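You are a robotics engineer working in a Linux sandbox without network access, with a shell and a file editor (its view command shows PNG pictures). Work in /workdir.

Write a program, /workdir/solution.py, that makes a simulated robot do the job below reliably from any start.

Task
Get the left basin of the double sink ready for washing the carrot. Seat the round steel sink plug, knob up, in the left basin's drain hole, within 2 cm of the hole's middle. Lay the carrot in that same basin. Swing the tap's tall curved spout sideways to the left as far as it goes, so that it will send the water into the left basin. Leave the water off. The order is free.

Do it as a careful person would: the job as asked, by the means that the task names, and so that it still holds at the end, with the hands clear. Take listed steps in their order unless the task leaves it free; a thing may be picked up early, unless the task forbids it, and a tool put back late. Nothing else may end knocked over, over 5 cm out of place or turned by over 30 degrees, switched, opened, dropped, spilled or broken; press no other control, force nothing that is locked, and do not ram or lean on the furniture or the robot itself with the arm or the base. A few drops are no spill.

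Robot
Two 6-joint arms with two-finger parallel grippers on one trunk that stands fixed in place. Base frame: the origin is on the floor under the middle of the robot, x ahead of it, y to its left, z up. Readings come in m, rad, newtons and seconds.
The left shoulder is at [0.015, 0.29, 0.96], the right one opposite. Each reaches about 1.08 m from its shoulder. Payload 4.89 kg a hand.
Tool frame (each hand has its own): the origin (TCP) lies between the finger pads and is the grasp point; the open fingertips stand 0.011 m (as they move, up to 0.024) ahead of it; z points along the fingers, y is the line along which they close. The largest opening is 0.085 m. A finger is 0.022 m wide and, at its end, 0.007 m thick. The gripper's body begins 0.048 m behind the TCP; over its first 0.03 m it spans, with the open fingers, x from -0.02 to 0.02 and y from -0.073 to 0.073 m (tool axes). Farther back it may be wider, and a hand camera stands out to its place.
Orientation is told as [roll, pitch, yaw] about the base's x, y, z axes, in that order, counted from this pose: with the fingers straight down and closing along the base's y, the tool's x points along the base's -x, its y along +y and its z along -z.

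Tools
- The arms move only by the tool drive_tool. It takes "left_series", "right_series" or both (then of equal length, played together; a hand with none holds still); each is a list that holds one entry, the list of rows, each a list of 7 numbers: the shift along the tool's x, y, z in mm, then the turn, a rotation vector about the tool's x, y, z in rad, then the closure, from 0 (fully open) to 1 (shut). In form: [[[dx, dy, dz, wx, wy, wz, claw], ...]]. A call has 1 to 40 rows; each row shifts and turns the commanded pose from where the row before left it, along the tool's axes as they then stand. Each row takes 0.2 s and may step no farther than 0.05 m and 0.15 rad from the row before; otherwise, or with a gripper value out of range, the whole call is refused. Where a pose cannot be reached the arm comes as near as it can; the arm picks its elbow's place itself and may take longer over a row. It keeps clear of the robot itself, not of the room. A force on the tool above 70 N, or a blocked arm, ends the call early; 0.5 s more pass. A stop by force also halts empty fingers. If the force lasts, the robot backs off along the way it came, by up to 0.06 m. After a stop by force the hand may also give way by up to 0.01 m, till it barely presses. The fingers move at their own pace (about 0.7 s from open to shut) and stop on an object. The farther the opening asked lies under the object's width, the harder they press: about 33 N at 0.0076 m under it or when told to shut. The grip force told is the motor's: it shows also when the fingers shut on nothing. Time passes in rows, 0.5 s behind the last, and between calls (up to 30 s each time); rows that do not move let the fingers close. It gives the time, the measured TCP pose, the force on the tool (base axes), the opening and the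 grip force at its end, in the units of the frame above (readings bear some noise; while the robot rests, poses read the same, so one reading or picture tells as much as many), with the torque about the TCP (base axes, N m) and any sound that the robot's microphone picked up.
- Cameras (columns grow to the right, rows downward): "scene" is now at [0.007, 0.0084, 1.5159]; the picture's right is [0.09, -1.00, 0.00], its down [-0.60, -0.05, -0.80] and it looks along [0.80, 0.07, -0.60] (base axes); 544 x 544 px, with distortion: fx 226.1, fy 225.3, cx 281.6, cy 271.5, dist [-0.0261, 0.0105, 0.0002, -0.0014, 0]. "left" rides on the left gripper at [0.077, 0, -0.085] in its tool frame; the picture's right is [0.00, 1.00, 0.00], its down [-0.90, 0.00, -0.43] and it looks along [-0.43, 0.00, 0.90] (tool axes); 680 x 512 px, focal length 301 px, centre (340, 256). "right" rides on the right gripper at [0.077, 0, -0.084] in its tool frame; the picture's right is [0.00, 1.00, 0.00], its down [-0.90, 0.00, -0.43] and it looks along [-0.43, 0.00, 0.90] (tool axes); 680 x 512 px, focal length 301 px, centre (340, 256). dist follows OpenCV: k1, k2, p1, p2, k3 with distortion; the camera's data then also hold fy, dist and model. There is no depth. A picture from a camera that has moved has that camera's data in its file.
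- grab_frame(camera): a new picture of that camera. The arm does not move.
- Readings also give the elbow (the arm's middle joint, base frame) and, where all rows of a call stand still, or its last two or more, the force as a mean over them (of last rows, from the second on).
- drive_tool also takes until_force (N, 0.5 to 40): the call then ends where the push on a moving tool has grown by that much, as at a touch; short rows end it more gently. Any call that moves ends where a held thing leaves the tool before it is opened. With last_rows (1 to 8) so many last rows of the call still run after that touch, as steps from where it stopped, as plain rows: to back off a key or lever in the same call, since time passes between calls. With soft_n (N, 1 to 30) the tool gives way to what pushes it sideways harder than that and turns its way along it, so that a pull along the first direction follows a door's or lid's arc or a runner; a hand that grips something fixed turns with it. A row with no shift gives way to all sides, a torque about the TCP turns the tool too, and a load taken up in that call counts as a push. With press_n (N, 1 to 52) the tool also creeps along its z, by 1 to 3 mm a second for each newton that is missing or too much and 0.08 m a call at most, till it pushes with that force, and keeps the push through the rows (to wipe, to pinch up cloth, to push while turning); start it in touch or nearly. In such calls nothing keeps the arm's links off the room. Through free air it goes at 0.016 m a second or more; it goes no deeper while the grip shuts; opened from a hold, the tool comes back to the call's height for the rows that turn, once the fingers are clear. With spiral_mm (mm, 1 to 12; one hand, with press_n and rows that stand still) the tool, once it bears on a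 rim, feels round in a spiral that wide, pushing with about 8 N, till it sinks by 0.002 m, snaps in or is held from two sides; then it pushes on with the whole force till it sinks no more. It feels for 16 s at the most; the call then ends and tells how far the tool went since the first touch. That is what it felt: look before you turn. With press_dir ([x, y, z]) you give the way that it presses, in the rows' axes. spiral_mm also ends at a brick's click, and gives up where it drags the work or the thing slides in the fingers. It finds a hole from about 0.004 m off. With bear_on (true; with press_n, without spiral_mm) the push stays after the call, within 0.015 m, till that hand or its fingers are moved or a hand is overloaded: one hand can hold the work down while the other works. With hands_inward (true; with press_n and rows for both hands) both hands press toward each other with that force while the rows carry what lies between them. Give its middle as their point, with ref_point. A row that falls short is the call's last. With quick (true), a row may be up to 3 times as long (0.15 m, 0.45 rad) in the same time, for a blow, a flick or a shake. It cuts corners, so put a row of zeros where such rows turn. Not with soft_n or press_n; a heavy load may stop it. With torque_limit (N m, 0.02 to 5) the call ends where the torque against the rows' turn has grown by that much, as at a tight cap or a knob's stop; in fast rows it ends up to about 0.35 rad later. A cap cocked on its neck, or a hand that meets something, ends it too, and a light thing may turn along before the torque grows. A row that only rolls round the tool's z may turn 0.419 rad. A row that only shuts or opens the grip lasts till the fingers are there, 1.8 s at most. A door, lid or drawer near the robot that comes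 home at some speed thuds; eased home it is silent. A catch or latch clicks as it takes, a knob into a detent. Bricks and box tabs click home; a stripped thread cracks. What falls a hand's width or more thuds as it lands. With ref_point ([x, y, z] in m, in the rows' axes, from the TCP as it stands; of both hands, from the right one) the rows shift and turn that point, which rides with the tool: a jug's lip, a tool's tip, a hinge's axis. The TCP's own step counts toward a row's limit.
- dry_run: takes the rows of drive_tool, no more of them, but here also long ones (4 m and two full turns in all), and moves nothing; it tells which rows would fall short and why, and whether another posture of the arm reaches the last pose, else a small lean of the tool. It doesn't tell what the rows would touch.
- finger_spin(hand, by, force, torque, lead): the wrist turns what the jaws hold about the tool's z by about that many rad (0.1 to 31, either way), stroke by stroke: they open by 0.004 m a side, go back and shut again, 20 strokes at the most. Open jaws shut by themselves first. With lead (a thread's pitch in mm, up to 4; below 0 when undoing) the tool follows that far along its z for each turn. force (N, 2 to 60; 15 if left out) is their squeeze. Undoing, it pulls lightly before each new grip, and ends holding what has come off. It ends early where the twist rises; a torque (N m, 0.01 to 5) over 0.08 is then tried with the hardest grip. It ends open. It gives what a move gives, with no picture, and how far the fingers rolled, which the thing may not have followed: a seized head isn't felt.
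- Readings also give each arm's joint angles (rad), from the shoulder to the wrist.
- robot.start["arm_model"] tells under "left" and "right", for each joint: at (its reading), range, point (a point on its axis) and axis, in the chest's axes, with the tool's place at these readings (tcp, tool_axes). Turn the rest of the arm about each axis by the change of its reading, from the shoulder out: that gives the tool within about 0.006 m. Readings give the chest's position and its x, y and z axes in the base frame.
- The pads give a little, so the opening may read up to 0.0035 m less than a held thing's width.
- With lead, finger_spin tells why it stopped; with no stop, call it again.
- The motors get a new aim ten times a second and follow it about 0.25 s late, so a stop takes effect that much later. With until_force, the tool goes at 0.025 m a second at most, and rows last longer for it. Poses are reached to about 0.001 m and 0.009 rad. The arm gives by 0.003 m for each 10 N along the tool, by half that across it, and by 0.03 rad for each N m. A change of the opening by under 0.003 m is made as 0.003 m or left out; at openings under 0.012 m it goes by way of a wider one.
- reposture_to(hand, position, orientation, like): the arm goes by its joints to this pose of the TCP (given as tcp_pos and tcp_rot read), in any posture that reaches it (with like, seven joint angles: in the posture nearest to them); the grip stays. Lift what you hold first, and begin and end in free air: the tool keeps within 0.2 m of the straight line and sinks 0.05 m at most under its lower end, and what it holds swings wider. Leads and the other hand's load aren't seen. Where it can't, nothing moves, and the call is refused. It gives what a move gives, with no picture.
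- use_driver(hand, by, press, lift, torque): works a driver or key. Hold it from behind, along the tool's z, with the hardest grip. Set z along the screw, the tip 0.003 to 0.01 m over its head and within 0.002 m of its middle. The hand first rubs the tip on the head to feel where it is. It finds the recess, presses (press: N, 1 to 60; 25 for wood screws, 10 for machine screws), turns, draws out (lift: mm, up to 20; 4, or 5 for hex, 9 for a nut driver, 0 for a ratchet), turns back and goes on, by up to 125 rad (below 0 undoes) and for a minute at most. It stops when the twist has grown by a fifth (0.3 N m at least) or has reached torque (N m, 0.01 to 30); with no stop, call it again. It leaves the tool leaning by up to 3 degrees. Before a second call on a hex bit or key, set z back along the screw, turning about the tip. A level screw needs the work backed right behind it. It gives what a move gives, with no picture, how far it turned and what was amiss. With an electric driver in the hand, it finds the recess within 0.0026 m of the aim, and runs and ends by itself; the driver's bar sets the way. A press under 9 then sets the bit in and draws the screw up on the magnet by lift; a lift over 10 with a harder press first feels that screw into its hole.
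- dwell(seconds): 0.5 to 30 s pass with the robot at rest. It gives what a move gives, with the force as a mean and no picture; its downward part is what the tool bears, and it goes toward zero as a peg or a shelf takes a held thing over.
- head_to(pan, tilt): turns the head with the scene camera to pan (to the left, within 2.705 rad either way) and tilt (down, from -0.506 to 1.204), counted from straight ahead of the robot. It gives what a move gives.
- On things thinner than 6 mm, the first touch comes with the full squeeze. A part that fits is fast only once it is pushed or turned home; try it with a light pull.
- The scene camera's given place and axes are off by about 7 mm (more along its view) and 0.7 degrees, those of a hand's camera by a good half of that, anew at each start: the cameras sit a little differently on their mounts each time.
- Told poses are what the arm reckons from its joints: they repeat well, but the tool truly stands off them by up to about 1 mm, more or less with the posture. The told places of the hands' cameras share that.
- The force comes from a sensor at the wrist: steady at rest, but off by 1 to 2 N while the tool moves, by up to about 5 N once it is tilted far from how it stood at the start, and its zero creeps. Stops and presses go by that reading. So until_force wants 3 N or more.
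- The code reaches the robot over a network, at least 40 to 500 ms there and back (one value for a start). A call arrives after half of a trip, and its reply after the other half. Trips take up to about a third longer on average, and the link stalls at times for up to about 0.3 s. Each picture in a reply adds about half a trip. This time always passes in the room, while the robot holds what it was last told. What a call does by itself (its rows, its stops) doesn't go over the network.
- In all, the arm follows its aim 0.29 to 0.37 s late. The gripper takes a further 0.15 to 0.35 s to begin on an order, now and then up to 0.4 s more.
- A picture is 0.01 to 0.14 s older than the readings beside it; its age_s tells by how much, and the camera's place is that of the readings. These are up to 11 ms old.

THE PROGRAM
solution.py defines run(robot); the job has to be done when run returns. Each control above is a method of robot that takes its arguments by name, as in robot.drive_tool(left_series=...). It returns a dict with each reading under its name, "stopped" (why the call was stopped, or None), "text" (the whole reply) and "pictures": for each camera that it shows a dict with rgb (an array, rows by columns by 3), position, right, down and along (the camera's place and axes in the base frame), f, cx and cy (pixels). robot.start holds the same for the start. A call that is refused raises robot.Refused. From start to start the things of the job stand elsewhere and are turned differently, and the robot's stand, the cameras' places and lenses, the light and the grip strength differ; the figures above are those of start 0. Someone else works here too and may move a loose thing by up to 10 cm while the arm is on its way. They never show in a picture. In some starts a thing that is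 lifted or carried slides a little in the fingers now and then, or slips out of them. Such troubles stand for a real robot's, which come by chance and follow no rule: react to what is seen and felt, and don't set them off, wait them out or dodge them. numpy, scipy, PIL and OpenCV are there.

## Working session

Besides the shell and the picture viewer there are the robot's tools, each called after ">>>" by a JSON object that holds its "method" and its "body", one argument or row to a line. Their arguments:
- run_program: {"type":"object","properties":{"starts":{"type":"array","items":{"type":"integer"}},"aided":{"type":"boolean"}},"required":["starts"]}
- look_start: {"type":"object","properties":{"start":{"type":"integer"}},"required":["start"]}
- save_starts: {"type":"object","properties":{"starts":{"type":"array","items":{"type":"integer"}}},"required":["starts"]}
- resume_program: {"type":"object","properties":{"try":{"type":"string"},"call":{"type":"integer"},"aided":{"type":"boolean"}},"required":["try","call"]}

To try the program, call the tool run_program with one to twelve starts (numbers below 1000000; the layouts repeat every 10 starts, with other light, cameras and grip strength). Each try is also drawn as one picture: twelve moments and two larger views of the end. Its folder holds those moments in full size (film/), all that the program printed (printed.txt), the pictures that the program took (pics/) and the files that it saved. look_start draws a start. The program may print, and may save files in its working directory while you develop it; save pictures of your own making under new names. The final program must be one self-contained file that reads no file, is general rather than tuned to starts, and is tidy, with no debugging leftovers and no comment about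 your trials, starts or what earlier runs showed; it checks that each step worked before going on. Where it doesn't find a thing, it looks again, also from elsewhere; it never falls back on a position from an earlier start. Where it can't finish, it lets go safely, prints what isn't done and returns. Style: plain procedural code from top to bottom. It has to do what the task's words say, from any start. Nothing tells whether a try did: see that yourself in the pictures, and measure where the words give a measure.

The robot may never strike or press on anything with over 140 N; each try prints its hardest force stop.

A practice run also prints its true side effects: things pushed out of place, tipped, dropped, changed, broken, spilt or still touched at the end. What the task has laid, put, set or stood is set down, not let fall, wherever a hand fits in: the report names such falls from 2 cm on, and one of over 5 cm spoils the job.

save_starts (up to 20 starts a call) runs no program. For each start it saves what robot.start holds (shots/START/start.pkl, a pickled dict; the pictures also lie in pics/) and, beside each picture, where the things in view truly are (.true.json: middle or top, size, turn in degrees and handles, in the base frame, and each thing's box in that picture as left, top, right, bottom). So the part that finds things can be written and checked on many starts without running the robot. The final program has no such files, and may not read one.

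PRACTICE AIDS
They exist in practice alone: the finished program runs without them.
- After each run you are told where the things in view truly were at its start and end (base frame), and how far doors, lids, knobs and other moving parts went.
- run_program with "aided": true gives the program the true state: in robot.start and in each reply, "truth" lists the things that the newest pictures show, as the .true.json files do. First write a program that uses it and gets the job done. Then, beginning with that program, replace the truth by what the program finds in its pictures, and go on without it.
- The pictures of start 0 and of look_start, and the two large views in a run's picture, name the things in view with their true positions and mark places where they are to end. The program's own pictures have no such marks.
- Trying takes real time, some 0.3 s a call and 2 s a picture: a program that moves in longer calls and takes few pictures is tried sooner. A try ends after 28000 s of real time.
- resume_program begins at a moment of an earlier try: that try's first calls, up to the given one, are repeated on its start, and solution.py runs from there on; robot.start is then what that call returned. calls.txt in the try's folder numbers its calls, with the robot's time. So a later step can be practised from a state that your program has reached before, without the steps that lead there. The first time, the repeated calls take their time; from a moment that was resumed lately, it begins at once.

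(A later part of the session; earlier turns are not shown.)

>>> {"method": "run_program", "body": {
  "starts": [0,2],
  "aided": true
}}

```text
start 0: the program crashed; ended at 8 s after 3 calls; force stops 0; side effects: spout was not taken as far as it goes; picture: runs/006_start0/film.png
truly, at the start (base frame, m): sink plug middle [0.366, 0.401, 0.874], turned -23.0 degrees; left plug hole top [0.557, -0.032, 0.68], turned -90.0 degrees; carrot middle [0.769, 0.418, 0.876], turned -173.0 degrees; left sink basin top [0.557, -0.032, 0.684], turned -90.0 degrees; tap spout middle [0.687, -0.249, 1.131], turned to 20.0 degrees (shut 20.0, open -45.0)
truly, at the end (base frame, m): sink plug middle [0.366, 0.401, 0.874], turned -23.0 degrees; left plug hole top [0.557, -0.032, 0.68], turned -90.0 degrees; carrot middle [0.769, 0.418, 0.876], turned -173.0 degrees; left sink basin top [0.557, -0.032, 0.684], turned -90.0 degrees; tap spout middle [0.687, -0.249, 1.131], turned to 20.0 degrees (shut 20.0, open -45.0); tap lever middle [0.729, -0.163, 0.939], turned to 0.0 degrees (shut 0.0, open 35.0); tap temperature knob middle [0.73, -0.178, 0.903], turned to 0.0 degrees (shut 0.0, open 80.0); tip-out tray middle [0.255, -0.2, 0.753], turned to -0.0 degrees (shut 0.0, open 40.0)
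truly, parts that move: tap spout turns from 20 (shut) to -45 (open) degrees: 20 at the start, 20 to 20 on the way, 20 at the end; tap lever turns from 0 (shut) to 35 (open) degrees: 0 at the start, 0 to 0 on the way, 0 at the end; tap temperature knob turns from 0 (shut) to 80 (open) degrees: 0 at the start, 0 to 0 on the way, 0 at the end; tip-out tray turns from 0 (shut) to 40 (open) degrees: -0 at the start, -0 to -0 on the way, -0 at the end
0.0 s00 find_sink [] True [[0.552, -0.03, 0.0], 0.0]
0.0 s00 see_thing ['plug'] {'place': [0.3593, 0.3893, 0.868], 'level': 0.86, 'yaw': 0.0, 'score': 0.524} 
0.0 s00 see_thing ['carrot'] {'place': [0.722, 0.3948, 0.874], 'level': 0.86, 'yaw': -3.066, 'misfit': 0.038} 
Traceback (most recent call last):
  File "solution.py", line 917, in run
    if find_drain(job) and find_spout(job):
       ~~~~~~~~~~^^^^^
  File "solution.py", line 936, in g
    r = f(job, *a, **k)
  File "solution.py", line 678, in find_drain
    picture = look_at(job, near, distance, yaws=yaws)
  File "solution.py", line 658, in look_at
    return snap(job, hand)
  File "solution.py", line 944, in g
    'pose': hand_pose(job, a[0]) if a[0] in SIDE else None}, open('s%02d.pkl' % _N[0], 'wb'))
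            ~~~~~~~~~^^^^^^^^^^^
  File "solution.py", line 568, in hand_pose
    return np.array(now[hand + "_tcp_pos"]), Rotation.from_euler("xyz", now[hand + "_tcp_rot"]).as_matrix() @ DOWN
                    ~~~^^^^^^^^^^^^^^^^^^^
KeyError: 'left_tcp_pos'

start 2: the program crashed; ended at 8 s after 3 calls; force stops 0; side effects: spout was not taken as far as it goes; picture: runs/006_start2/film.png
truly, at the start (base frame, m): sink plug middle [0.297, 0.234, 0.874], turned -83.0 degrees; left plug hole top [0.557, -0.032, 0.68], turned -90.0 degrees; carrot middle [0.396, 0.482, 0.876], turned -48.0 degrees; left sink basin top [0.557, -0.032, 0.684], turned -90.0 degrees; tap spout middle [0.687, -0.25, 1.131], turned to 20.0 degrees (shut 20.0, open -45.0)
truly, at the end (base frame, m): sink plug middle [0.297, 0.234, 0.874], turned -83.0 degrees; left plug hole top [0.557, -0.032, 0.68], turned -90.0 degrees; carrot middle [0.396, 0.482, 0.876], turned -48.0 degrees; left sink basin top [0.557, -0.032, 0.684], turned -90.0 degrees; tap spout middle [0.687, -0.25, 1.131], turned to 20.0 degrees (shut 20.0, open -45.0); tap lever middle [0.729, -0.164, 0.939], turned to 0.0 degrees (shut 0.0, open 35.0); tap temperature knob middle [0.73, -0.178, 0.903], turned to 0.0 degrees (shut 0.0, open 80.0); tip-out tray middle [0.255, -0.2, 0.753], turned to -0.0 degrees (shut 0.0, open 40.0)
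truly, parts that move: tap spout turns from 20 (shut) to -45 (open) degrees: 20 at the start, 20 to 20 on the way, 20 at the end; tap lever turns from 0 (shut) to 35 (open) degrees: 0 at the start, 0 to 0 on the way, 0 at the end; tap temperature knob turns from 0 (shut) to 80 (open) degrees: 0 at the start, 0 to 0 on the way, 0 at the end; tip-out tray turns from 0 (shut) to 40 (open) degrees: -0 at the start, -0 to -0 on the way, -0 at the end
0.0 s00 find_sink [] True [[0.56, -0.022, 0.0], 0.0]
0.0 s00 see_thing ['plug'] {'place': [0.2993, 0.24, 0.868], 'level': 0.86, 'yaw': 0.0, 'score': 0.588} 
0.0 s00 see_thing ['carrot'] {'place': [0.4182, 0.4676, 0.874], 'level': 0.86, 'yaw': -0.771, 'misfit': 0.014} 
Traceback (most recent call last):
  File "solution.py", line 917, in run
    if find_drain(job) and find_spout(job):
       ~~~~~~~~~~^^^^^
  File "solution.py", line 936, in g
    r = f(job, *a, **k)
  File "solution.py", line 678, in find_drain
    picture = look_at(job, near, distance, yaws=yaws)
  File "solution.py", line 658, in look_at
    return snap(job, hand)
  File "solution.py", line 944, in g
    'pose': hand_pose(job, a[0]) if a[0] in SIDE else None}, open('s%02d.pkl' % _N[0], 'wb'))
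            ~~~~~~~~~^^^^^^^^^^^
  File "solution.py", line 568, in hand_pose
    return np.array(now[hand + "_tcp_pos"]), Rotation.from_euler("xyz", now[hand + "_tcp_rot"]).as_matrix() @ DOWN
                    ~~~^^^^^^^^^^^^^^^^^^^
KeyError: 'left_tcp_pos'
```

```bash
cd /workdir; ls; ls dev runs; wc -l dev/p*.py; cat dev/build.sh; cat dev/p1_head.py
```

```text
dev
pics
runs
shots
solution.py
start0
summ.py
dev:
base.py
build.sh
kin.py
mont.py
p1_head.py
p2_vision.py
p3_plan.py
p4_steps.py
sol.py
t_p2.py
t_plan.py
t_vis.py
trace.py
vis.py

runs:
002_start0
003_start0
006_start0
006_start2
  124 dev/p1_head.py
  218 dev/p2_vision.py
  221 dev/p3_plan.py
  359 dev/p4_steps.py
  922 total
#!/bin/bash
cd /workdir/dev; cat p1_head.py p2_vision.py p3_plan.py p4_steps.py > sol.py; cat sol.py "$@" > ../solution.py
"""Seat the plug in the left basin, lay the carrot beside it and swing the spout to the left.

The sink is found by its outline and gives the frame (u toward the wall, v to the left, origin
in the left drain) in which the room is modelled. Every pose and path is checked against that
model for the whole arm. Each thing is looked at again from close by before it is gripped,
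is set down by touch, and is looked at once more where it lies.
"""
import cv2
import numpy as np
from scipy.sparse.csgraph import shortest_path
from scipy.spatial.transform import Rotation

# Shape of the sink and its surroundings, in the sink's frame (m).
WORKTOP_Z = 0.860
RIM_Z = 0.866
FLOOR_Z = 0.684
DRAIN_Z = 0.681
WORKTOP_FRONT, WALL = -0.312, 0.330
SINK_FRONT, SINK_BACK, SINK_LEFT = -0.231, 0.255, 0.233
BASINS = np.array([[-0.008, 0.0], [-0.008, -0.364]])
BASIN_HALF = np.array([0.181, 0.170])
BASIN_CORNER = 0.08
TAP_SEAT = np.array([0.173, -0.202])
BOXES = np.array([
    [[-0.005, 0.525, 0.86], [0.33, 1.30, 0.995]],    # wire rack and what stands behind it
    [[-0.005, 0.75, 0.86], [0.33, 1.30, 1.25]],      # steamer
    [[-0.05, 0.70, 1.52], [0.33, 1.60, 2.30]],       # wall cupboard
    [[0.22, -0.53, 1.08], [0.33, -0.23, 1.38]],      # utensil holder
    [[0.145, -0.23, 0.86], [0.20, -0.10, 0.99]]])    # tap body with its water lever
DRUMS = np.array([                                   # u, v, radius, foot, top
    [0.115, 0.600, 0.095, 0.98, 1.10],               # scrap bin
    [0.115, 0.600, 0.125, 1.09, 1.225]])             # its liner

# Shape of the things of the job (m).
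DRAIN_RADIUS = 0.0425
PLUG_RADIUS = 0.040
PLUG_FACE = 0.008
KNOB_HEIGHT = 0.024
CARROT_LENGTH = 0.167
CARROT_AXIS = 0.014
SPOUT_REACH = 0.136
SPOUT_TIP_Z = 1.128
SPOUT_BEND_Z = 1.138

# The robot.
DOWN = np.diag([-1.0, 1.0, -1.0])
UP = np.array([0.0, 0.0, 1.0])
SIDE = {"left": 1.0, "right": -1.0}
FULL_OPENING = 0.085
FINGERTIP = 0.023
HAND_CAMERA = np.array([0.077, 0.0, -0.085])

# How the job is done.
KINDS = ("plug", "carrot")
OPENING = {"plug": 0.045, "carrot": 0.060}
GRIP_WIDTHS = {"plug": (0.011, 0.020), "carrot": (0.018, 0.038)}
HOVER, LIFT = 0.075, 0.045
ROOMY, TIGHT = 0.025, 0.006
TURNS = np.radians([0] + [sign * degrees for degrees in range(15, 180, 15) for sign in (1, -1)] + [180])
FREE_SPOTS = ([-0.05, 0.35], [-0.17, 0.35], [0.08, 0.33])
SEARCH_PLACES = ([-0.15, 0.38, WORKTOP_Z], [0.15, 0.33, WORKTOP_Z], [0.0, 0.0, FLOOR_Z],
                 [-0.2, 0.65, WORKTOP_Z], [-0.2, 0.0, WORKTOP_Z], [0.0, -0.36, FLOOR_Z])


# ---------------------------------------------------------------- geometry

def unit(vectors):
    return vectors / np.maximum(np.linalg.norm(vectors, axis=-1, keepdims=True), 1e-9)


def turn_z(angle):
    return Rotation.from_euler("z", angle).as_matrix()


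def tool_axes(yaw, roll=0.0, lean=0.0):
    """Tool axes: fingers down, leant forward about the closing line, rolled, then turned."""
    angles = np.stack(np.broadcast_arrays(yaw, roll, -np.asarray(lean)), -1)
    return Rotation.from_euler("ZXY", angles).as_matrix() @ DOWN


def angle_between(axes, others):
    trace = (axes * others).sum((-1, -2))
    return np.arccos(np.clip((trace - 1) / 2, -1, 1))


def combinations(*values):
    return [grid.ravel() for grid in np.meshgrid(*values, indexing="ij")]


def to_sink(job, points):
    return (np.asarray(points) - job["origin"]) @ turn_z(job["yaw"])


def from_sink(job, points):
    return np.asarray(points) @ turn_z(job["yaw"]).T + job["origin"]


def inside_basin(places, which):
    """How far places of the sink's frame lie inside a basin's opening (below 0: outside)."""
    beyond = np.abs(places[..., :2] - BASINS[which]) - BASIN_HALF + BASIN_CORNER
    return (BASIN_CORNER - np.linalg.norm(np.maximum(beyond, 0), axis=-1)
            - np.minimum(beyond.max(-1), 0))


def bears_things(job, points, level):
    """Whether a thing can lie at these points on the worktop or on a basin's floor."""
    places = to_sink(job, points)
    inside = np.maximum(inside_basin(places, 0), inside_basin(places, 1))
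    if level == FLOOR_Z:
        return inside > 0.015
    return (inside < 0.015) & (places[..., 0] > WORKTOP_FRONT) & (places[..., 0] < WALL)


def spout_line(pivot, angle, count=24):
    """Middle line of the spout. Angle 0 points at the front of the sink, below 0 is left."""
    bend = np.linspace(0, np.pi, count // 2)
    riser = np.linspace(0.96, SPOUT_BEND_Z, count // 2, endpoint=False)
    out = np.r_[0 * riser, SPOUT_REACH / 2 * (1 - np.cos(bend)), SPOUT_REACH]
    height = np.r_[riser, SPOUT_BEND_Z + SPOUT_REACH / 2 * np.sin(bend), SPOUT_TIP_Z]
    pivot, angle = np.asarray(pivot), np.asarray(angle)[..., None]
    u, v = pivot[..., :1] - out * np.cos(angle), pivot[..., 1:2] - out * np.sin(angle)
    return np.stack(np.broadcast_arrays(u, v, height), -1)
```

```bash
cd /workdir; cat dev/p2_vision.py
```

```text
# ---------------------------------------------------------------- vision

def project(picture, points):
    """Pixel columns and rows of points, and whether they lie in the picture."""
    rays = points - np.asarray(picture["position"])
    depth = rays @ np.asarray(picture["along"])
    x = rays @ np.asarray(picture["right"]) / np.maximum(depth, 1e-3)
    y = rays @ np.asarray(picture["down"]) / np.maximum(depth, 1e-3)
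    if picture.get("dist") is not None:
        k1, k2, p1, p2, k3 = picture["dist"]
        r = np.minimum(x * x + y * y, 4.0)
        gain = 1 + r * (k1 + r * (k2 + r * k3))
        x, y = (x * gain + 2 * p1 * x * y + p2 * (r + 2 * x * x),
                y * gain + p1 * (r + 2 * y * y) + 2 * p2 * x * y)
    columns = picture["cx"] - 0.5 + picture["f"] * x
    rows = picture["cy"] - 0.5 + picture.get("fy", picture["f"]) * y
    height, width = picture["rgb"].shape[:2]
    seen = (depth > 0.02) & (columns > 1) & (columns < width - 2) & (rows > 1) & (rows < height - 2)
    return columns.astype(np.float32), rows.astype(np.float32), seen


def level_grid(middle, half, step):
    """Points of a level square round a middle."""
    ticks = np.arange(-round(half / step), round(half / step) + 1) * step
    x, y = np.meshgrid(ticks, ticks, indexing="ij")
    return np.stack([x, y, 0 * x], -1) + middle


def sample(picture, points):
    """The picture's colours at a grid of points, and where it shows them."""
    columns, rows, seen = project(picture, points)
    smooth = cv2.GaussianBlur(picture["rgb"].astype(np.float32), (0, 0), 0.7)
    return cv2.remap(smooth, columns, rows, cv2.INTER_LINEAR, borderMode=cv2.BORDER_REPLICATE), seen


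def slopes(colours, blur):
    smooth = cv2.GaussianBlur(np.log(colours + 12), (0, 0), blur)
    return cv2.Sobel(smooth, -1, 1, 0, scale=0.125), cv2.Sobel(smooth, -1, 0, 1, scale=0.125)


def edge_field(picture, points):
    """Edge direction (as cosine and sine of twice its angle) and edge presence, each up to 1."""
    colours, seen = sample(picture, points)
    across, along = (slope - cv2.GaussianBlur(slope, (0, 0), 4) for slope in slopes(colours, 0.8))
    energy = (across ** 2 + along ** 2).sum(-1)
    grain = np.percentile(energy[seen], 35) if seen.any() else 1.0
    weight = (seen / (energy + 12 * grain + 2e-5)).astype(np.float32)
    return ((across ** 2 - along ** 2).sum(-1) * weight, (2 * across * along).sum(-1) * weight,
            energy * weight)


def ring_kernel(inner, outer, step):
    ticks = np.arange(-int(outer / step) - 1, int(outer / step) + 2) * step
    across, along = np.meshgrid(ticks, ticks)
    radius = np.hypot(across, along)
    weight = np.clip(np.minimum(radius - inner, outer - radius) / step + 0.5, 0, 1)
    return (weight / weight.sum()).astype(np.float32), np.arctan2(along, across).astype(np.float32)


def roundness(field, inner, outer, step):
    """For each middle, how much of the ring between two radii holds edges that run round it."""
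    weight, angle = ring_kernel(inner, outer, step)
    return (cv2.filter2D(field[0], -1, weight * np.cos(2 * angle), borderType=cv2.BORDER_CONSTANT)
            + cv2.filter2D(field[1], -1, weight * np.sin(2 * angle), borderType=cv2.BORDER_CONSTANT))


def busyness(field, inner, outer, step):
    """For each middle, how much of the ring between two radii holds edges of any direction."""
    return cv2.filter2D(field[2], -1, ring_kernel(inner, outer, step)[0])


def peak(scores, points):
    index = np.unravel_index(np.argmax(scores), scores.shape)
    return points[index], float(scores[index])


def see_sink(pictures):
    """Origin and yaw of the sink's frame from its dark shape in the pale worktop, or None."""
    step, reach = 0.004, 200
    points = level_grid(np.array([0.7, -0.05, RIM_Z]), 0.9, step)
    trial_yaws = np.radians(np.arange(-30, 30.1, 0.25))
    paleness, views, yaws = 0, 0, []
    for picture in pictures:
        colours, seen = sample(picture, points)
        if seen.mean() < 0.02:
            continue
        grey = np.log(colours.min(-1) + 12)
        split = np.percentile(grey[seen], 92) - 0.5
        paleness, views = paleness + np.tanh(4 * (grey - split)) * seen, views + seen
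        slope = slopes(colours.min(-1), 0.8)[1]
        strong = seen & (np.abs(slope) > 0.04)
        sharpness = []
        for yaw in trial_yaws:
            lines = (points[strong] @ turn_z(yaw)[:, 0] + 1) / step
            sharpness.append((np.bincount(lines.astype(int), np.sign(slope[strong])) ** 2).sum())
        yaws.append(trial_yaws[np.argmax(np.convolve(sharpness, np.hanning(7), "same"))])
    if not yaws:
        return None
    yaw = float(np.median(yaws))
    u, v, _ = np.moveaxis(level_grid(np.zeros(3), reach * step, step) @ turn_z(yaw), -1, 0)
    region = (u > WORKTOP_FRONT) & (u < WALL + 0.08) & (v > -0.6) & (v < SINK_LEFT + 0.16)
    pale = region & (u < WALL) & ((u < SINK_FRONT) | (u > SINK_BACK) | (v > SINK_LEFT))
    dark = region & ~pale
    kernel = (pale / pale.sum() - dark / dark.sum()).astype(np.float32) / 2
    paleness = (paleness / np.maximum(views, 1)).astype(np.float32)
    place, score = peak(cv2.filter2D(paleness, -1, kernel, borderType=cv2.BORDER_CONSTANT), points)
    return (place * [1, 1, 0], yaw) if score > 0.4 else None


def see_drain(picture, near):
    """Middle of the open drain: a grate within rings. None if there is none near that place."""
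    step = 0.001
    points = level_grid(np.array([near[0], near[1], DRAIN_Z]), 0.10, step)
    field = edge_field(picture, points)
    scores = roundness(field, 0.027, DRAIN_RADIUS + 0.002, step)
    scores *= busyness(field, 0.010, 0.028, step) > 0.3
    place, score = peak(scores * (np.linalg.norm(points[..., :2] - near[:2], axis=-1) < 0.05), points)
    return place if score > 0.25 else None


def plug_scores(picture, points, step):
    """For each middle, how like the plug it looks: a round edge, a blank face and a knob."""
    face = edge_field(picture, points)
    knob = busyness(edge_field(picture, points + (KNOB_HEIGHT - PLUG_FACE) * UP), 0, 0.010, step)
    band = max(0.6 * step, 0.0008)
    return (roundness(face, PLUG_RADIUS - band, PLUG_RADIUS + band, step)
            - 0.6 * busyness(face, 0.022, 0.031, step) + np.minimum(knob - 0.5, 0))


def fit_plug(picture, near, reach=0.012):
    """Middle of the plug's face close to a point of that face's level, and how well it fits."""
    step = 0.0007
    points = level_grid(near, PLUG_RADIUS + reach + 0.02, step)
    close = np.linalg.norm(points - near, axis=-1) < reach
    return peak(np.where(close, plug_scores(picture, points, step), -1), points)


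def see_plug(job, picture):
    """The plug standing on the worktop or in a basin, or None."""
    step, best = 0.002, None
    for level, middle, half in ((WORKTOP_Z, [0, 0.1], 0.75), (FLOOR_Z, [0, -0.18], 0.38)):
        points = level_grid(from_sink(job, [*middle, level + PLUG_FACE]), half, step)
        allowed = bears_things(job, points, level)
        for place in job["false plugs"]:
            allowed &= np.linalg.norm(points - place, axis=-1) > 0.02
        place, score = peak(plug_scores(picture, points, step) * allowed, points)
        if score > 0.3 and (best is None or score > best["score"]):
            best = {"kind": "plug", "place": place, "level": level, "yaw": 0.0, "score": score}
    if best:
        best["place"] = fit_plug(picture, best["place"], 0.005)[0]
    return best


def orange(colours):
    red, green, blue = np.moveaxis(colours, -1, 0)
    return (red - green > 0.24 * (red + green) + 4) & (red - blue > 0.36 * (red + blue) + 4)


def see_carrot(job, picture):
    """The carrot on the worktop or in a basin, or None. Its yaw points at the thick end."""
    step, best = 0.002, None
    for level in (WORKTOP_Z, FLOOR_Z):
        points = level_grid(from_sink(job, [0, 0.1, level + CARROT_AXIS]), 0.85, step)
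        colours, seen = sample(picture, points)
        count, labels, stats, _ = cv2.connectedComponentsWithStats((orange(colours) & seen).astype(np.uint8))
        for label in 1 + np.argsort(-stats[1:, cv2.CC_STAT_AREA])[:3]:
            patch = points[labels == label]
            middle = patch.mean(0)
            if len(patch) * step ** 2 < 0.0007 or not bears_things(job, middle, level):
                continue
            if not in_sight(job, picture["position"], middle):
                continue
            axis = np.linalg.svd(patch - middle, full_matrices=False)[2][0]
            along = (patch - middle) @ axis
            if (along ** 3).mean() > 0:
                axis, along = -axis, -along
            misfit = abs(np.ptp(along) - CARROT_LENGTH)
            if np.ptp(along) < 1.5 * CARROT_LENGTH and (best is None or misfit < best["misfit"]):
                best = {"kind": "carrot", "place": middle + 0.008 * axis, "level": level,
                        "yaw": np.arctan2(axis[1], axis[0]), "misfit": misfit}
    return best


def in_sight(job, eye, point):
    """Whether the line from an eye to a point clears the sink's rim."""
    eye = np.asarray(eye)
    share = np.clip((RIM_Z - point[2]) / np.maximum(eye[..., 2] - point[2], 1e-3), 0, 1)
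    crossing = to_sink(job, point + share[..., None] * (eye - point))
    basin = int(np.argmin(np.abs(BASINS[:, 1] - to_sink(job, point)[1])))
    return (point[2] > WORKTOP_Z) | (inside_basin(crossing, basin) > 0)


def spout_scores(job, picture, pivots, angles):
    """How well each spout's line runs along a warm-coloured tube in front of the blue wall."""
    red, _, blue = np.moveaxis(cv2.GaussianBlur(picture["rgb"].astype(np.float32), (0, 0), 1.5), -1, 0)
    warmth = (red - blue) / (red + blue + 20)
    line = from_sink(job, spout_line(pivots, angles))
    aside = unit(np.cross(np.gradient(line, axis=-2), line - np.asarray(picture["position"])))
    values = []
    for offset in (-0.017, -0.006, 0.006, 0.017):
        columns, rows, seen = project(picture, line + offset * aside)
        values.append(cv2.remap(warmth, columns, rows, cv2.INTER_LINEAR) * seen)
    return (values[1] + values[2] - values[0] - values[3]).mean(-1) / 2


def see_spout(job, pictures, pivot, reach):
    """The spout's pivot (within a reach of the given one) and angle in the sink's frame, or None."""
    angle, sweep = 0.0, np.radians(100)
    for _ in range(3):
        ticks = np.linspace(-reach, reach, 11) if reach else np.zeros(1)
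        u, v, angles = combinations(pivot[0] + ticks, pivot[1] + ticks, angle + np.linspace(-sweep, sweep, 41))
        pivots = np.stack([u, v], -1)
        scores = np.mean([spout_scores(job, picture, pivots, angles) for picture in pictures], 0)
        best = int(np.argmax(scores))
        pivot, angle, reach, sweep = pivots[best], angles[best], reach / 3, sweep / 6
    return {"pivot": pivot, "angle": angle, "score": scores[best]} if scores[best] > 0.15 else None
```

```bash
cd /workdir; cat dev/p3_plan.py
```

```text
# ---------------------------------------------------------------- clearance and paths

def room_gap(job, points):
    """Distance from points to the nearest part of the room, the spout and the things at rest."""
    places = to_sink(job, points)
    u, v, z = np.moveaxis(places, -1, 0)
    inside = np.maximum(inside_basin(places, 0), inside_basin(places, 1))
    narrowing = 0.015 * np.clip((RIM_Z - z) / (RIM_Z - FLOOR_Z), 0, 1)
    free = np.maximum(inside - narrowing, WORKTOP_FRONT - 0.05 - u)
    on_sink = (u > SINK_FRONT - 0.01) & (v < SINK_LEFT + 0.01)
    above = z - np.where(on_sink, RIM_Z, WORKTOP_Z)
    gap = np.where(above > 0, np.hypot(above, np.maximum(free, 0)), np.maximum(free, above))
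    gap = np.minimum(gap, np.minimum(z - FLOOR_Z, WALL - u))
    for low, high in BOXES:
        beyond = np.maximum(low - places, places - high)
        gap = np.minimum(gap, np.linalg.norm(np.maximum(beyond, 0), axis=-1) + np.minimum(beyond.max(-1), 0))
    for mid_u, mid_v, radius, foot, top in DRUMS:
        out, over = np.hypot(u - mid_u, v - mid_v) - radius, np.maximum(foot - z, z - top)
        gap = np.minimum(gap, np.hypot(np.maximum(out, 0), np.maximum(over, 0))
                         + np.minimum(np.maximum(out, over), 0))
    for place, radius in job["obstacles"]:
        gap = np.minimum(gap, np.linalg.norm(points - place, axis=-1) - radius)
    return gap


def arm_spheres(job, hand, position, axes):
    """Spheres round the links for tool poses, their radii, and the slack within the joints' reach."""
    arm, side = job["arms"][hand], SIDE[hand]
    ahead = axes[..., 2]
    wrist3 = position - arm["tool"] * ahead
    flat = (wrist3 - arm["shoulder"]) * [1, 1, 0]
    distance = np.maximum(np.linalg.norm(flat, axis=-1), arm["offset"] + 1e-3)
    heading = np.arctan2(flat[..., 1], flat[..., 0]) + side * np.arcsin(arm["offset"] / distance)
    leftward = np.stack([-np.sin(heading), np.cos(heading), 0 * heading], -1)
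    inward = -side * leftward
    crossing = np.cross(ahead, leftward)
    wrist2 = wrist3 - arm["wrist"] * unit(crossing)
    wrist1 = wrist2 - arm["offset"] * inward
    line = wrist1 - arm["shoulder"]
    span = np.linalg.norm(line, axis=-1, keepdims=True)
    part = np.clip((arm["upper"] ** 2 - arm["fore"] ** 2 + span ** 2) / (2 * span), -arm["upper"], arm["upper"])
    elbow = (arm["shoulder"] + part * unit(line)
             + np.sqrt(arm["upper"] ** 2 - part ** 2) * np.cross(unit(line), leftward))
    spin = np.arccos(np.clip((np.cross(unit(crossing), ahead) * axes[..., 1]).sum(-1), -1, 1))
    forward = (line * np.cross(leftward, UP)).sum(-1)
    slack = np.min([2 * (arm["upper"] + arm["fore"] - 0.001 - span[..., 0]), span[..., 0] - 0.14,
                    forward - 0.02, 0.1 * (2.7 - spin), 0.2 * (np.linalg.norm(crossing, axis=-1) - 0.4)], 0)
    links = [(arm["shoulder"] + 0.138 * inward, elbow + 0.138 * inward, 0.06, 4),
             (elbow, wrist1, 0.043, 8),
             (wrist1 - 0.02 * inward, wrist2, 0.042, 4),
             (wrist2, wrist3, 0.042, 3),
             (wrist3 - 0.045 * ahead, position - 0.11 * ahead, 0.041, 6)]
    middles = [start + (end - start) * share for start, end, _, count in links for share in np.linspace(0, 1, count)]
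    radii = [radius for _, _, radius, count in links for _ in range(count)]
    return np.stack(middles, -2), np.array(radii), slack


def clearance(job, hand, position, axes, opening, load=None, at_work=False):
    """Least gap between the arm in each pose and the room. At work, the fingers may come close."""
    middles, radii, slack = arm_spheres(job, hand, position, axes)
    gap = np.minimum(slack, (room_gap(job, middles) - radii).min(-1))
    pad, knuckle = opening / 2 + 0.004, 0.045 + 0.1 * opening
    parts = np.array([[0, pad, 0.008, 0.012], [0, -pad, 0.008, 0.012],
                      [0, pad + 0.004, -0.02, 0.016], [0, -pad - 0.004, -0.02, 0.016],
                      [0, knuckle, -0.062, 0.021], [0, -knuckle, -0.062, 0.021],
                      [0.08, 0, -0.098, 0.022], [-0.04, 0, -0.107, 0.028]])
    gaps = room_gap(job, position[..., None, :] + parts[:, :3] @ np.swapaxes(axes, -1, -2)) - parts[:, 3]
    if at_work:
        gaps[..., :2] += 0.024
        gaps[..., 2:4] += 0.008
    gap = np.minimum(gap, gaps.min(-1))
    if load is not None:
        points = position[..., None, :] + load[..., :3] @ np.swapaxes(axes, -1, -2)
        gap = np.minimum(gap, (room_gap(job, points) - load[..., 3]).min(-1))
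    return gap


def squeeze_cost(gap):
    """Nothing for a roomy pose, more for a tight one, without end for one that doesn't fit."""
    return np.where(gap < TIGHT, np.inf, 3 * (np.maximum(ROOMY - gap, 0) / (ROOMY - TIGHT)) ** 2)


def between(start, end, shares):
    """Poses at shares of the straight way between poses."""
    (here, here_axes), (there, there_axes) = start, end
    turn = Rotation.from_matrix(np.swapaxes(here_axes, -1, -2) @ there_axes).as_rotvec()
    turns = turn[..., None, :] * shares[:, None]
    axes = Rotation.from_rotvec(turns.reshape(-1, 3)).as_matrix().reshape(*turns.shape, 3)
    return here[..., None, :] + (there - here)[..., None, :] * shares[:, None], here_axes[..., None, :, :] @ axes


def find_path(job, hand, start, goal, opening, load=None):
    """The shortest chain of straight legs with room for the whole arm, or None."""
    shoulder = job["arms"][hand]["shoulder"]
    nodes = [start, goal]
    for position, axes in (start, goal):
        home = unit((shoulder - position) * [1, 1, 0])
        nodes += [(position - 0.08 * axes[:, 2], axes), (position + [0, -0.1, 0.02], axes),
                  (position + 0.12 * home + 0.02 * UP, axes)]
        nodes += [(position * [1, 1, 0] + height * UP + back * home, axes)
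                  for height in (0.94, 1.02, 1.2) if height > position[2] for back in (0, 0.05, 0.1)]
    middle_axes = between(start, goal, np.array([0.5]))[1][0]
    for axes in (start[1], middle_axes, goal[1]) + ((DOWN,) if load is None else ()):
        nodes += [(np.array([0.42, 0.2 * SIDE[hand], height]), axes) for height in (0.98, 1.2)]
    positions, axes = (np.array(part) for part in zip(*nodes))
    own = clearance(job, hand, positions, axes, opening, load)
    keep = (own > TIGHT) | (np.arange(len(own)) < 2)
    positions, axes, own = positions[keep], axes[keep], own[keep]
    first, second = np.triu_indices(len(own), 1)
    shares = np.linspace(0, 1, 28)
    gaps = clearance(job, hand, *between((positions[first], axes[first]), (positions[second], axes[second]), shares),
                     opening, load)
    # A leg may be as tight as the end that it must start from or reach.
    excuse = np.where(np.arange(len(own)) < 2, np.maximum(ROOMY - 0.005 - own, 0), 0)
    gaps += np.maximum(excuse[first, None] * (1 - shares) ** 0.5, excuse[second, None] * shares ** 0.5)
    costs = np.zeros((len(own), len(own)))
    costs[first, second] = (np.linalg.norm(positions[first] - positions[second], axis=-1) + 0.02
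                            + 0.1 * angle_between(axes[first], axes[second]) + squeeze_cost(gaps.min(-1)))
    lengths, previous = shortest_path(np.where(np.isfinite(costs), costs, 0), directed=False,
                                      indices=0, return_predecessors=True)
    if not np.isfinite(lengths[1]):
        return None
    chain = [1]
    while previous[chain[0]] > 0:
        chain.insert(0, previous[chain[0]])
    return [(positions[index], axes[index]) for index in chain]


def body_of(thing):
    """Spheres (x, y, z, radius) that fill a thing where it lies."""
    if thing["kind"] == "plug":
        ring = [[0.032 * np.cos(a), 0.032 * np.sin(a), 0, 0.008] for a in np.arange(8) * np.pi / 4]
        spheres = np.array(ring + [[0, 0, KNOB_HEIGHT - PLUG_FACE, 0.009]])
    else:
        spheres = np.array([[x, 0, 0, 0.0135 + 0.06 * x] for x in np.linspace(-0.10, 0.045, 7)])
    return np.c_[spheres[:, :3] @ turn_z(thing["yaw"]).T + thing["place"], spheres[:, 3]]


def mark_obstacles(job, but=None):
    """Note the spout and the loose things as obstacles, but for the one that is handled."""
    spheres = [body_of(thing) for kind, thing in job["things"].items() if thing and kind != but]
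    if job["spout"] and but != "spout":
        line = from_sink(job, spout_line(job["spout"]["pivot"], job["spout"]["angle"], 16))
        spheres.append(np.c_[line, np.full(len(line), 0.016)])
    job["obstacles"] = [(sphere[:3], sphere[3]) for group in spheres for sphere in group]


def grip_point(thing):
    return thing["place"] + (KNOB_HEIGHT - PLUG_FACE) * UP * (thing["kind"] == "plug")


def grasps_of(job, hand, thing):
    """Grasps that fit, cheapest first. They lean only as far as the room makes them."""
    leans = np.radians([0, 8, -8, 15, -15, 25, -25, 35, -35, 45, -45])
    if thing["kind"] == "plug":
        yaws, rolls, leans = combinations(TURNS, [0.0], leans)
        headroom, half_width = KNOB_HEIGHT - PLUG_FACE - 0.0035, 0.015
    else:
        yaws, rolls, leans = combinations(thing["yaw"] + np.array([0, np.pi]), np.radians([0, 10, -10, 20, -20]), leans)
        headroom, half_width = CARROT_AXIS - 0.002, 0.021
    axes = tool_axes(yaws, rolls, leans)
    drop = np.abs(axes[:, 2, :])
    bite = (headroom - 0.009 * drop[:, 0] - half_width * drop[:, 1]) / drop[:, 2]
    positions = grip_point(thing) - (FINGERTIP - bite)[:, None] * axes[..., 2]
    opening = OPENING[thing["kind"]]
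    gaps = np.min([clearance(job, hand, positions + shift, axes, opening, at_work=True)
                   for shift in (0, -HOVER / 2 * axes[..., 2], -HOVER * axes[..., 2])], 0)
    costs = (squeeze_cost(np.where(bite > 0.003, gaps, 0)) + 2 * np.abs(leans) + 2.5 * np.abs(rolls)
             + 0.15 * angle_between(axes, hand_pose(job, hand)[1]) + 0.8 * (hand != job["hand"]))
    return [{"cost": costs[i], "hand": hand, "pose": (positions[i], axes[i]), "lean": leans[i],
             "twist": yaws[i] - thing["yaw"], "depth": FINGERTIP - bite[i]}
            for i in np.argsort(costs) if np.isfinite(costs[i])]


def resting_places(job, kind, spot):
    """Grip points and yaws for a thing at a spot of the worktop or, with no spot, in the basin."""
    yaws = np.tile(TURNS, 2)
    along = np.stack([np.cos(yaws), np.sin(yaws), 0 * yaws], -1)
    middle = job["drain"] if spot is None else from_sink(job, [*spot, WORKTOP_Z])
    if kind == "plug":
        return np.tile(middle + KNOB_HEIGHT * UP, (len(TURNS), 1)), TURNS
    beside = np.cross(UP, along) * np.repeat([1, -1], len(TURNS))[:, None] * (0.078 if spot is None else 0)
    return middle + beside + 0.025 * along + (CARROT_AXIS + 0.003 * (spot is None)) * UP, yaws


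def plan_transfer(job, thing, spot=None):
    """The cheapest grasp together with a pose to set the thing down in, or None."""
    points, yaws = resting_places(job, thing["kind"], spot)
    body, best = body_of(thing), None
    for grasp in sorted((grasp for hand in SIDE for grasp in grasps_of(job, hand, thing)), key=lambda g: g["cost"]):
        if best and grasp["cost"] >= best["total"]:
            break
        position, grasp_axes = grasp["pose"]
        load = np.c_[(body[:, :3] - position) @ grasp_axes, body[:, 3]]
        axes = tool_axes(yaws + grasp["twist"], 0.0, grasp["lean"])
        positions = points - grasp["depth"] * axes[..., 2]
        gaps = np.minimum(
            clearance(job, grasp["hand"], positions, axes, OPENING[thing["kind"]] - 0.01, at_work=True),
            clearance(job, grasp["hand"], positions + LIFT * UP, axes, 0.03, load))
        costs = squeeze_cost(gaps) + 0.15 * angle_between(axes, grasp_axes) - 3 * np.minimum(gaps, 0.05) + 0.15
        index = int(np.argmin(costs))
        if np.isfinite(costs[index]) and (best is None or grasp["cost"] + costs[index] < best["total"]):
            best = dict(grasp, total=grasp["cost"] + costs[index], load=load, spot=spot,
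                        rest=(positions[index], axes[index]))
    return best


def plan_for(job, thing):
    """Straight into the basin where that is roomy enough, else first to a free spot of the worktop."""
    plans = [plan_transfer(job, thing)]
    if plans[0] and plans[0]["total"] < 2.0:
        return plans[0]
    for spot in FREE_SPOTS:
        place = from_sink(job, [*spot, WORKTOP_Z + (PLUG_FACE if thing["kind"] == "plug" else CARROT_AXIS)])
        onward = plan_transfer(job, dict(thing, place=place, level=WORKTOP_Z))
        plan = onward and np.linalg.norm(place - thing["place"]) > 0.06 and plan_transfer(job, thing, spot)
        if plan:
            plans.append(dict(plan, total=plan["total"] + onward["total"] + 0.3))
    return min(filter(None, plans), key=lambda plan: plan["total"], default=None)
```

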